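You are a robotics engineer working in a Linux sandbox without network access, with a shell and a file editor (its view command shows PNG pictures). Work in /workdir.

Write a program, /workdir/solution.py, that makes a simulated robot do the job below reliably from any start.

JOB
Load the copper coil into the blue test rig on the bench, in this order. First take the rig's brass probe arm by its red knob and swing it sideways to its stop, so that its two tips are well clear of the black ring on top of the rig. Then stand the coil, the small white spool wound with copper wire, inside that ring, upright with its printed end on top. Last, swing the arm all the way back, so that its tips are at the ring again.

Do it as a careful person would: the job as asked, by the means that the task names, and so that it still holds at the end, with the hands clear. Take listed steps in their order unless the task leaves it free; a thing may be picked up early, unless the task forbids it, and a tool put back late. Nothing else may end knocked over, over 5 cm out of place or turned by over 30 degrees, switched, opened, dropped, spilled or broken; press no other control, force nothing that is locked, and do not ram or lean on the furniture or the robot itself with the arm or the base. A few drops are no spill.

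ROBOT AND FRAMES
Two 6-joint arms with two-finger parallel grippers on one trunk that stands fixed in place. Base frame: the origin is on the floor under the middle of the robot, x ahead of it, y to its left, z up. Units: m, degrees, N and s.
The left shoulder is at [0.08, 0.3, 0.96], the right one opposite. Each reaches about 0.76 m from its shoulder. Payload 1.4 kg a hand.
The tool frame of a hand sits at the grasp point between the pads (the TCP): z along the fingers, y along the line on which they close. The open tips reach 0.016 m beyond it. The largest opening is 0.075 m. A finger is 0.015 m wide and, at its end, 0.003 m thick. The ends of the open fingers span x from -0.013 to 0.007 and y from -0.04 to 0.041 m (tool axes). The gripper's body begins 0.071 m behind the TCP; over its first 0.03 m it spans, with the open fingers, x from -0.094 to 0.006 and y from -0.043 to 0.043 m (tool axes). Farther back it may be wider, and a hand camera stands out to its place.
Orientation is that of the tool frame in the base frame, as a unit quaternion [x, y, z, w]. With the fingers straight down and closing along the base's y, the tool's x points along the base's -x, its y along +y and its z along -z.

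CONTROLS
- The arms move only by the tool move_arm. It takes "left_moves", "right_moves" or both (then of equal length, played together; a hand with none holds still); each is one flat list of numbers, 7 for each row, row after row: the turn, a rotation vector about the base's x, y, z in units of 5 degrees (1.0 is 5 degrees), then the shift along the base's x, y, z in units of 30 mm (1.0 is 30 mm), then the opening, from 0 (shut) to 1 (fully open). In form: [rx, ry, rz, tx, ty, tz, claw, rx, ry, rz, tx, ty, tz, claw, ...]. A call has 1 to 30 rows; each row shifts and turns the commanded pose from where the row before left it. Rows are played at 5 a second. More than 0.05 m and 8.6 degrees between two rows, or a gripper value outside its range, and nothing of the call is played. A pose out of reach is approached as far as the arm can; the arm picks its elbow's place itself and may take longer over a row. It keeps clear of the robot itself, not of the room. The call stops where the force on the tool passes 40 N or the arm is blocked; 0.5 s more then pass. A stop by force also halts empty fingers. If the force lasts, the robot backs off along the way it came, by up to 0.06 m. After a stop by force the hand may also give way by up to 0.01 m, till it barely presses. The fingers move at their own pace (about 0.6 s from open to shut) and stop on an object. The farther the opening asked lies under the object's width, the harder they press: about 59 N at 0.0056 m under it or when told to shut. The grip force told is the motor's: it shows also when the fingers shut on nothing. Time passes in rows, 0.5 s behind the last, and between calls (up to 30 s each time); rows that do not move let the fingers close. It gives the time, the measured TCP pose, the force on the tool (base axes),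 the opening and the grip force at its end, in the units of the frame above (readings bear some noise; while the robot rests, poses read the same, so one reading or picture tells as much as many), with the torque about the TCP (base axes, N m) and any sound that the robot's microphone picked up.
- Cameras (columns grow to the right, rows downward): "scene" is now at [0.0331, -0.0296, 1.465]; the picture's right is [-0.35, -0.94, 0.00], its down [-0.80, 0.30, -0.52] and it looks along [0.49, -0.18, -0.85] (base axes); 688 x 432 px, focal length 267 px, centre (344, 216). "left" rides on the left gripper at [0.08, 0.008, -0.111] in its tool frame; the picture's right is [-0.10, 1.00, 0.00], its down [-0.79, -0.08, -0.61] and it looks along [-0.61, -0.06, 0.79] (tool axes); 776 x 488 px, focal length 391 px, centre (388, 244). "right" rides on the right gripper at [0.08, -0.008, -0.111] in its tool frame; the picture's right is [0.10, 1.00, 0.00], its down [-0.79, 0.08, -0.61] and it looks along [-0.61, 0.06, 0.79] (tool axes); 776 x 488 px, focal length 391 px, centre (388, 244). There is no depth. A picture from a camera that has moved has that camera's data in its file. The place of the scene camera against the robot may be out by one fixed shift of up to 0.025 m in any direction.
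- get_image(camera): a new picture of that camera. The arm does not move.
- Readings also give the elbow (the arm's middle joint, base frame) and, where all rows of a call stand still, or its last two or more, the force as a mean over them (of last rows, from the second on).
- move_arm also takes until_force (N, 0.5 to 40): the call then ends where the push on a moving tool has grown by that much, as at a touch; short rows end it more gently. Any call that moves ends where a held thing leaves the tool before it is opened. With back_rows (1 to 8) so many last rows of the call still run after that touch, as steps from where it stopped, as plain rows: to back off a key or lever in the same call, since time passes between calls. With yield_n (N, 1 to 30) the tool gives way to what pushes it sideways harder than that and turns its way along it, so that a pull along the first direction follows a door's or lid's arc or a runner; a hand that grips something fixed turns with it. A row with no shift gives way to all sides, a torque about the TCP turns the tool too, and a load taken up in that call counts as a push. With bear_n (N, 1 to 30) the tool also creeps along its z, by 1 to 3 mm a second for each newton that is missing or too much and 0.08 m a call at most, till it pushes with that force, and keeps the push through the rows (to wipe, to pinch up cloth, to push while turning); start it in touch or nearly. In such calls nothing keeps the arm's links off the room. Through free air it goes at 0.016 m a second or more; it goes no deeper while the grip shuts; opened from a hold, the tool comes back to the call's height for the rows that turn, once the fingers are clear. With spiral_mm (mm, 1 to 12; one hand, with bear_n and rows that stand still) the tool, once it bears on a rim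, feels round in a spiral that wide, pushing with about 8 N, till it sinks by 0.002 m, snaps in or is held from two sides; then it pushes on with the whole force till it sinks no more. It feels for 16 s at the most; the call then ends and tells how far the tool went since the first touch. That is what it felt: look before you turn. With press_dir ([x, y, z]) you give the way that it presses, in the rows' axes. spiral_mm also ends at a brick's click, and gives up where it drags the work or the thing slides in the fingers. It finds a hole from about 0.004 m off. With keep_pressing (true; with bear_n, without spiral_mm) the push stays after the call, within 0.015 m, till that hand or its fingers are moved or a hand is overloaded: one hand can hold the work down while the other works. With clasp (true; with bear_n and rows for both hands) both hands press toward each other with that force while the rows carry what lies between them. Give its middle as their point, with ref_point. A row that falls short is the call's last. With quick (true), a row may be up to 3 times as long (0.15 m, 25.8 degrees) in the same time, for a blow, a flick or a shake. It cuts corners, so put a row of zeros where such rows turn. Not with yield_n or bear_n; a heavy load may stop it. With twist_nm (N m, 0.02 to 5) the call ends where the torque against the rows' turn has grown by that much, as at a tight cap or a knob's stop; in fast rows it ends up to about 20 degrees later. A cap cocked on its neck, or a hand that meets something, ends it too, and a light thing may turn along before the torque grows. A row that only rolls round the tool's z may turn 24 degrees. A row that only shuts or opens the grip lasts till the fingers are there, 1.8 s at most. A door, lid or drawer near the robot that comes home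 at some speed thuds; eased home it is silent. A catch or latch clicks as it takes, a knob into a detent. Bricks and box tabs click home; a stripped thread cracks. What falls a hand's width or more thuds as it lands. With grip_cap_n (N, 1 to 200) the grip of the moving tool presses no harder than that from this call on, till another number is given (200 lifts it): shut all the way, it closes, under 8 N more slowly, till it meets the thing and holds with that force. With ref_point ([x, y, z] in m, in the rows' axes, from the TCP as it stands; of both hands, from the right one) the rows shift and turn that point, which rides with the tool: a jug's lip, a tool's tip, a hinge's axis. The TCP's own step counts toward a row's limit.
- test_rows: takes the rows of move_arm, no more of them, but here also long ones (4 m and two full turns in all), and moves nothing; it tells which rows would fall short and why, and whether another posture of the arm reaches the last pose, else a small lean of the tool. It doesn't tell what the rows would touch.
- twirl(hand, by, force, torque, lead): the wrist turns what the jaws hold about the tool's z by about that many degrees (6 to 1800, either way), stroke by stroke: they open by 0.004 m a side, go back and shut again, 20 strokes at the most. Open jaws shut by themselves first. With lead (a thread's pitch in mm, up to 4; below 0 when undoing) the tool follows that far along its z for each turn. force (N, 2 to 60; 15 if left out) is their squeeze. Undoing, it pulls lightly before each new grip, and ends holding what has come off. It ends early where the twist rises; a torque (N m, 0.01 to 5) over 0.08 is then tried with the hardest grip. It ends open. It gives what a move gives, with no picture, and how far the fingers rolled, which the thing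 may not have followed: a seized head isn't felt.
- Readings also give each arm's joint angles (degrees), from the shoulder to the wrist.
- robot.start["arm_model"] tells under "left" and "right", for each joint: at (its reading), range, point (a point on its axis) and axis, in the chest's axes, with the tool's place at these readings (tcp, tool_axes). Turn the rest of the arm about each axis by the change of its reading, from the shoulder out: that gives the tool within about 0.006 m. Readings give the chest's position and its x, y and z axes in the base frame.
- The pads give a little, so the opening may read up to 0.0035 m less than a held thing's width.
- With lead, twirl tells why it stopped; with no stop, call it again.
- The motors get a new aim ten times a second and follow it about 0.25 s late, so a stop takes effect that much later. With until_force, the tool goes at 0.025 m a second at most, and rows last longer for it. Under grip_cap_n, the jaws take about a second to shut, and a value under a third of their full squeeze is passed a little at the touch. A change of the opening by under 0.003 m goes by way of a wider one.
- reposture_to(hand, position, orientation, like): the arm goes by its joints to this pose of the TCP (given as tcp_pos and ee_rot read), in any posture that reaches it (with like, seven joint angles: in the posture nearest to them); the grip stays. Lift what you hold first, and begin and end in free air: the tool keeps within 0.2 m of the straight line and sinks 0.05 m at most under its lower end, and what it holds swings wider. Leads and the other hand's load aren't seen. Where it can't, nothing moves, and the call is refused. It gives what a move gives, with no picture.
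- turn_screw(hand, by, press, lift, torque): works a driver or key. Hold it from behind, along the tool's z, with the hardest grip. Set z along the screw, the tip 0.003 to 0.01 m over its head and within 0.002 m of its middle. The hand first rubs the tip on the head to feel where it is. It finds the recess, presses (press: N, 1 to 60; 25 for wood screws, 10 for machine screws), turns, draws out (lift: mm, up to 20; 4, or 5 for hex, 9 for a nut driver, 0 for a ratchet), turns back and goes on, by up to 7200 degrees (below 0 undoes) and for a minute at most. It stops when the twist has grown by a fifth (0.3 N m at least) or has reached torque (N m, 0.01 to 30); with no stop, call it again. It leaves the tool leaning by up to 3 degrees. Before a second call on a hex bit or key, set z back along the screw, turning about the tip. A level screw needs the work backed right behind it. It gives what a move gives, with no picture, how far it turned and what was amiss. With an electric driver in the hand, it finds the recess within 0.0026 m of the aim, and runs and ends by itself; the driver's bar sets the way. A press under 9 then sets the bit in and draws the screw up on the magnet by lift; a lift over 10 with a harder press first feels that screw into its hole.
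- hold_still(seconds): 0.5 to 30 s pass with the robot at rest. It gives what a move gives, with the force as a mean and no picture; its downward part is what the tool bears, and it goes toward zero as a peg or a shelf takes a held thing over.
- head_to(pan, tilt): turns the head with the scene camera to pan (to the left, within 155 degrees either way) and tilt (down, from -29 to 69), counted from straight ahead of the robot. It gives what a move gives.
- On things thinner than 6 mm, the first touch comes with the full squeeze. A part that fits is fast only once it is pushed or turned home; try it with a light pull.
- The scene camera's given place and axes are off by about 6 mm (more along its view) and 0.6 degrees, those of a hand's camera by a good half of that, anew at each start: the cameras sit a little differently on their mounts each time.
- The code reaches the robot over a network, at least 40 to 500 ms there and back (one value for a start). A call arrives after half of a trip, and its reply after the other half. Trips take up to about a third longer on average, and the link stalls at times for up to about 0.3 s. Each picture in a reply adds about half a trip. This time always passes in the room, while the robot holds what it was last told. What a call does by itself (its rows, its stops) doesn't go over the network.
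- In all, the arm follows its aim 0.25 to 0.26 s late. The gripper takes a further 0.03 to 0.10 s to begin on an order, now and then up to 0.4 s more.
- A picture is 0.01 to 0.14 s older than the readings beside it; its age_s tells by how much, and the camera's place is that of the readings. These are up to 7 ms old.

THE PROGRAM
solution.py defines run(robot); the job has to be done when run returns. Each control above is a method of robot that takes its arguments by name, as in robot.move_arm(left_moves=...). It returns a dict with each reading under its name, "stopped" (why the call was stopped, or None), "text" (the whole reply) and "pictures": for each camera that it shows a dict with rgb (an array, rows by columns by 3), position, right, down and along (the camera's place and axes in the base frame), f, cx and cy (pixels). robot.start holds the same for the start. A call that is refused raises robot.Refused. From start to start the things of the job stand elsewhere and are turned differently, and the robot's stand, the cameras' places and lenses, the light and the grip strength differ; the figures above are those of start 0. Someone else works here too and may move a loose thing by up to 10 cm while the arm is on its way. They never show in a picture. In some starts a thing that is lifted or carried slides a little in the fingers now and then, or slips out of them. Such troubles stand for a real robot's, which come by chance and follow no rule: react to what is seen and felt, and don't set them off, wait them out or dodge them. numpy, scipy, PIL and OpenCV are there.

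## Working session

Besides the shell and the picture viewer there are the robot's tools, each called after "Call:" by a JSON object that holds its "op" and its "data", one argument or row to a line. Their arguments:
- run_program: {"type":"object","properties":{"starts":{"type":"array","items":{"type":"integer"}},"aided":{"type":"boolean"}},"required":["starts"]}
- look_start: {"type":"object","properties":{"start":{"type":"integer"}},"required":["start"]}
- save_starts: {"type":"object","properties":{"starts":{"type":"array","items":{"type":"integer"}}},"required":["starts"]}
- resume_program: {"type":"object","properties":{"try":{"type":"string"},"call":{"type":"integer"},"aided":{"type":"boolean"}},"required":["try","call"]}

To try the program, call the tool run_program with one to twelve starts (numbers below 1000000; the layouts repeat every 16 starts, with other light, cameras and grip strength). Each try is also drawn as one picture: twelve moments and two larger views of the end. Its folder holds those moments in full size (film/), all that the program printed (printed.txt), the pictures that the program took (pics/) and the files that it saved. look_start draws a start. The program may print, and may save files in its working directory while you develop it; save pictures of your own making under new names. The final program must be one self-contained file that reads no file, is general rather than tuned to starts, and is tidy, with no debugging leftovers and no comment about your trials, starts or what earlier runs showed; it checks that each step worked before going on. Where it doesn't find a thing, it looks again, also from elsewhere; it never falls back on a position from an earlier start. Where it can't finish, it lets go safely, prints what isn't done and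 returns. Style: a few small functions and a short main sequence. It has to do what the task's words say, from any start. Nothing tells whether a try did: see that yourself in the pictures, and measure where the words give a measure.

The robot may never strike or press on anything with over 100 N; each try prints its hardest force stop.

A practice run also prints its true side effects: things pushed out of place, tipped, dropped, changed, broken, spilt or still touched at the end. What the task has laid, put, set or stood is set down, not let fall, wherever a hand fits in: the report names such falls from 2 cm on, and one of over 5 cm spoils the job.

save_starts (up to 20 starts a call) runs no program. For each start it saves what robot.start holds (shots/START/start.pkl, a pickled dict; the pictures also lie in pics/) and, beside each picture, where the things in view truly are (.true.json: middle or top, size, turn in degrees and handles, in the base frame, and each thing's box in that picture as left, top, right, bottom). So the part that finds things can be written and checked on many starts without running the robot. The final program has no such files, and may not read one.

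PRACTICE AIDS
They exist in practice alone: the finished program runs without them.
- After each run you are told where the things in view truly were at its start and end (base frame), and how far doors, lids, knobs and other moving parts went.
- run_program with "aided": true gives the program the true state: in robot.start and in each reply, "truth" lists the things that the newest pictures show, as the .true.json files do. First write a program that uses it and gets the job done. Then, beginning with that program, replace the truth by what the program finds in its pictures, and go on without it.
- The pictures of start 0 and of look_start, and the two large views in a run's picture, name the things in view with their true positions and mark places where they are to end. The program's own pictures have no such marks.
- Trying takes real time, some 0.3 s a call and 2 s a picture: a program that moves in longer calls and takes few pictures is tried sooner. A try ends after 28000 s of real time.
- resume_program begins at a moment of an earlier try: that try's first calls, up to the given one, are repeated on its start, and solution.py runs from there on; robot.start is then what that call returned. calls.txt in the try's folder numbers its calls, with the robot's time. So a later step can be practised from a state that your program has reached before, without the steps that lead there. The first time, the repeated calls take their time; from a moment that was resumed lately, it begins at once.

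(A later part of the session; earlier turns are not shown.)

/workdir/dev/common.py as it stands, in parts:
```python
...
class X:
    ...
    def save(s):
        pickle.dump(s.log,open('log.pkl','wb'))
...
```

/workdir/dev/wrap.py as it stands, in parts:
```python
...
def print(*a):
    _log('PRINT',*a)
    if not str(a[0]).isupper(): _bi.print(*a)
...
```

View /tmp/o.png

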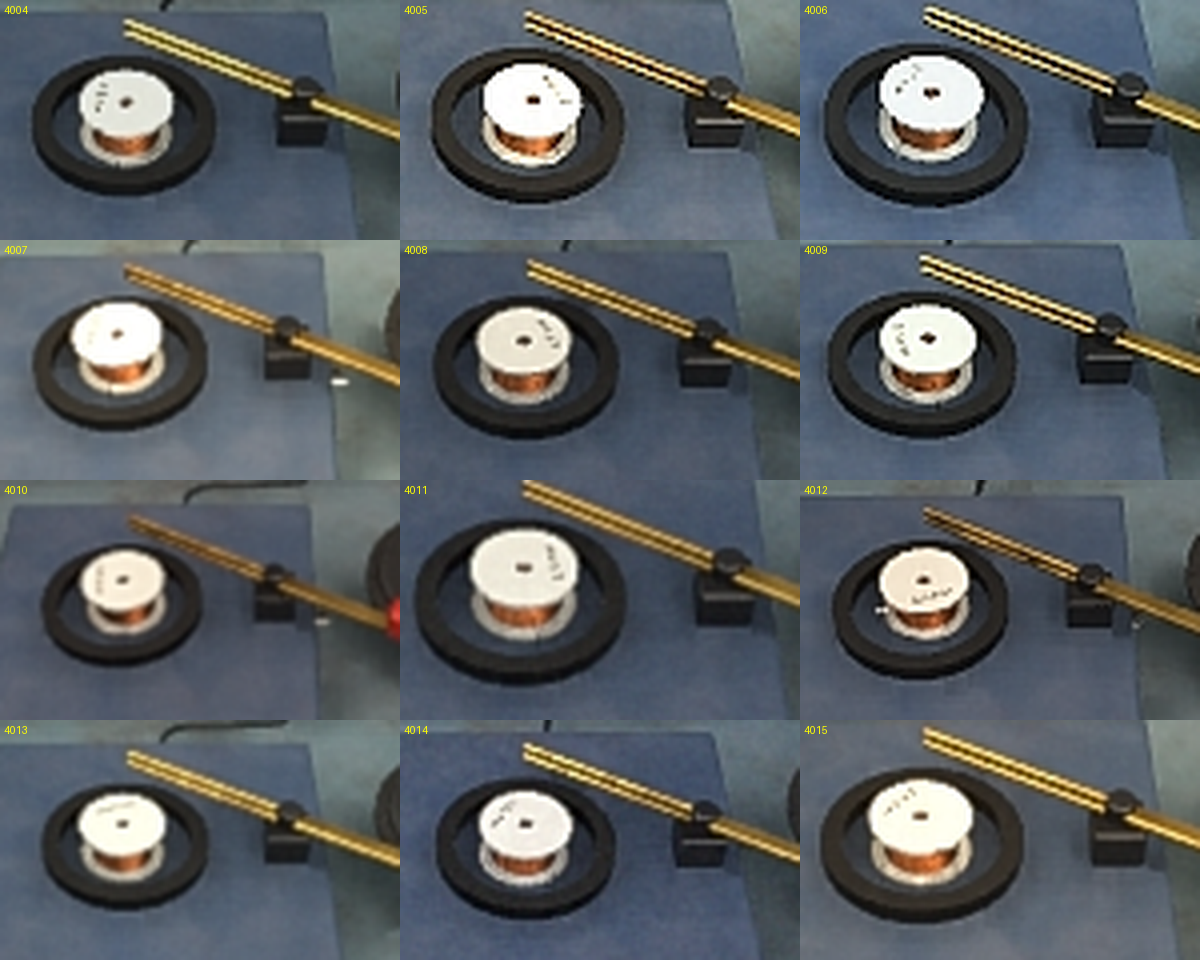

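```bash
cd /workdir; python - <<'EOF'
import glob,numpy as np
from PIL import Image
fs=sorted(glob.glob('/workdir/runs/031_start4007/pics/*left.png')); print([f[-12:] for f in fs])
sc=sorted(glob.glob('/workdir/runs/031_start4007/pics/*right.png'))
ims=[Image.open(f).convert('RGB').resize((582,366)) for f in (fs[3],fs[-1])]
Image.fromarray(np.hstack(ims)).save('/tmp/o.png')
EOF
```

```text
['000_left.png', '003_left.png', '035_left.png', '038_left.png', '041_left.png', '044_left.png', '048_left.png', '057_left.png', '061_left.png', '063_left.png']
```

View /tmp/o.png

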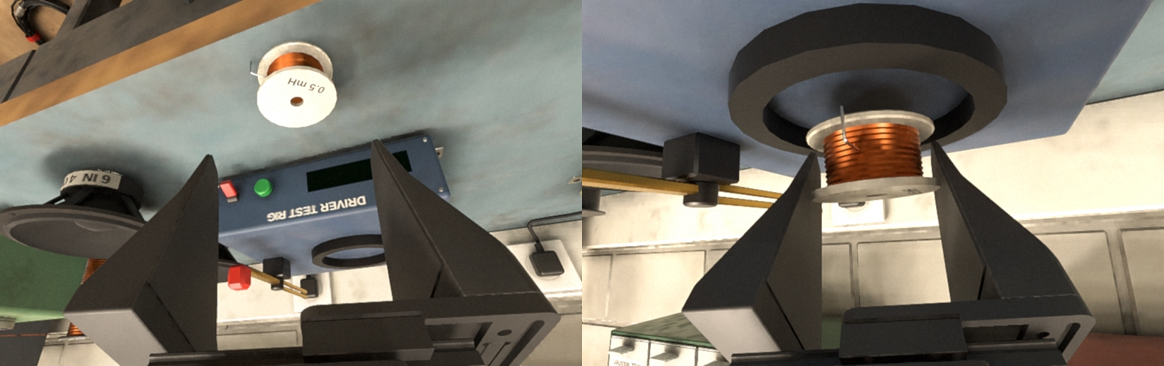

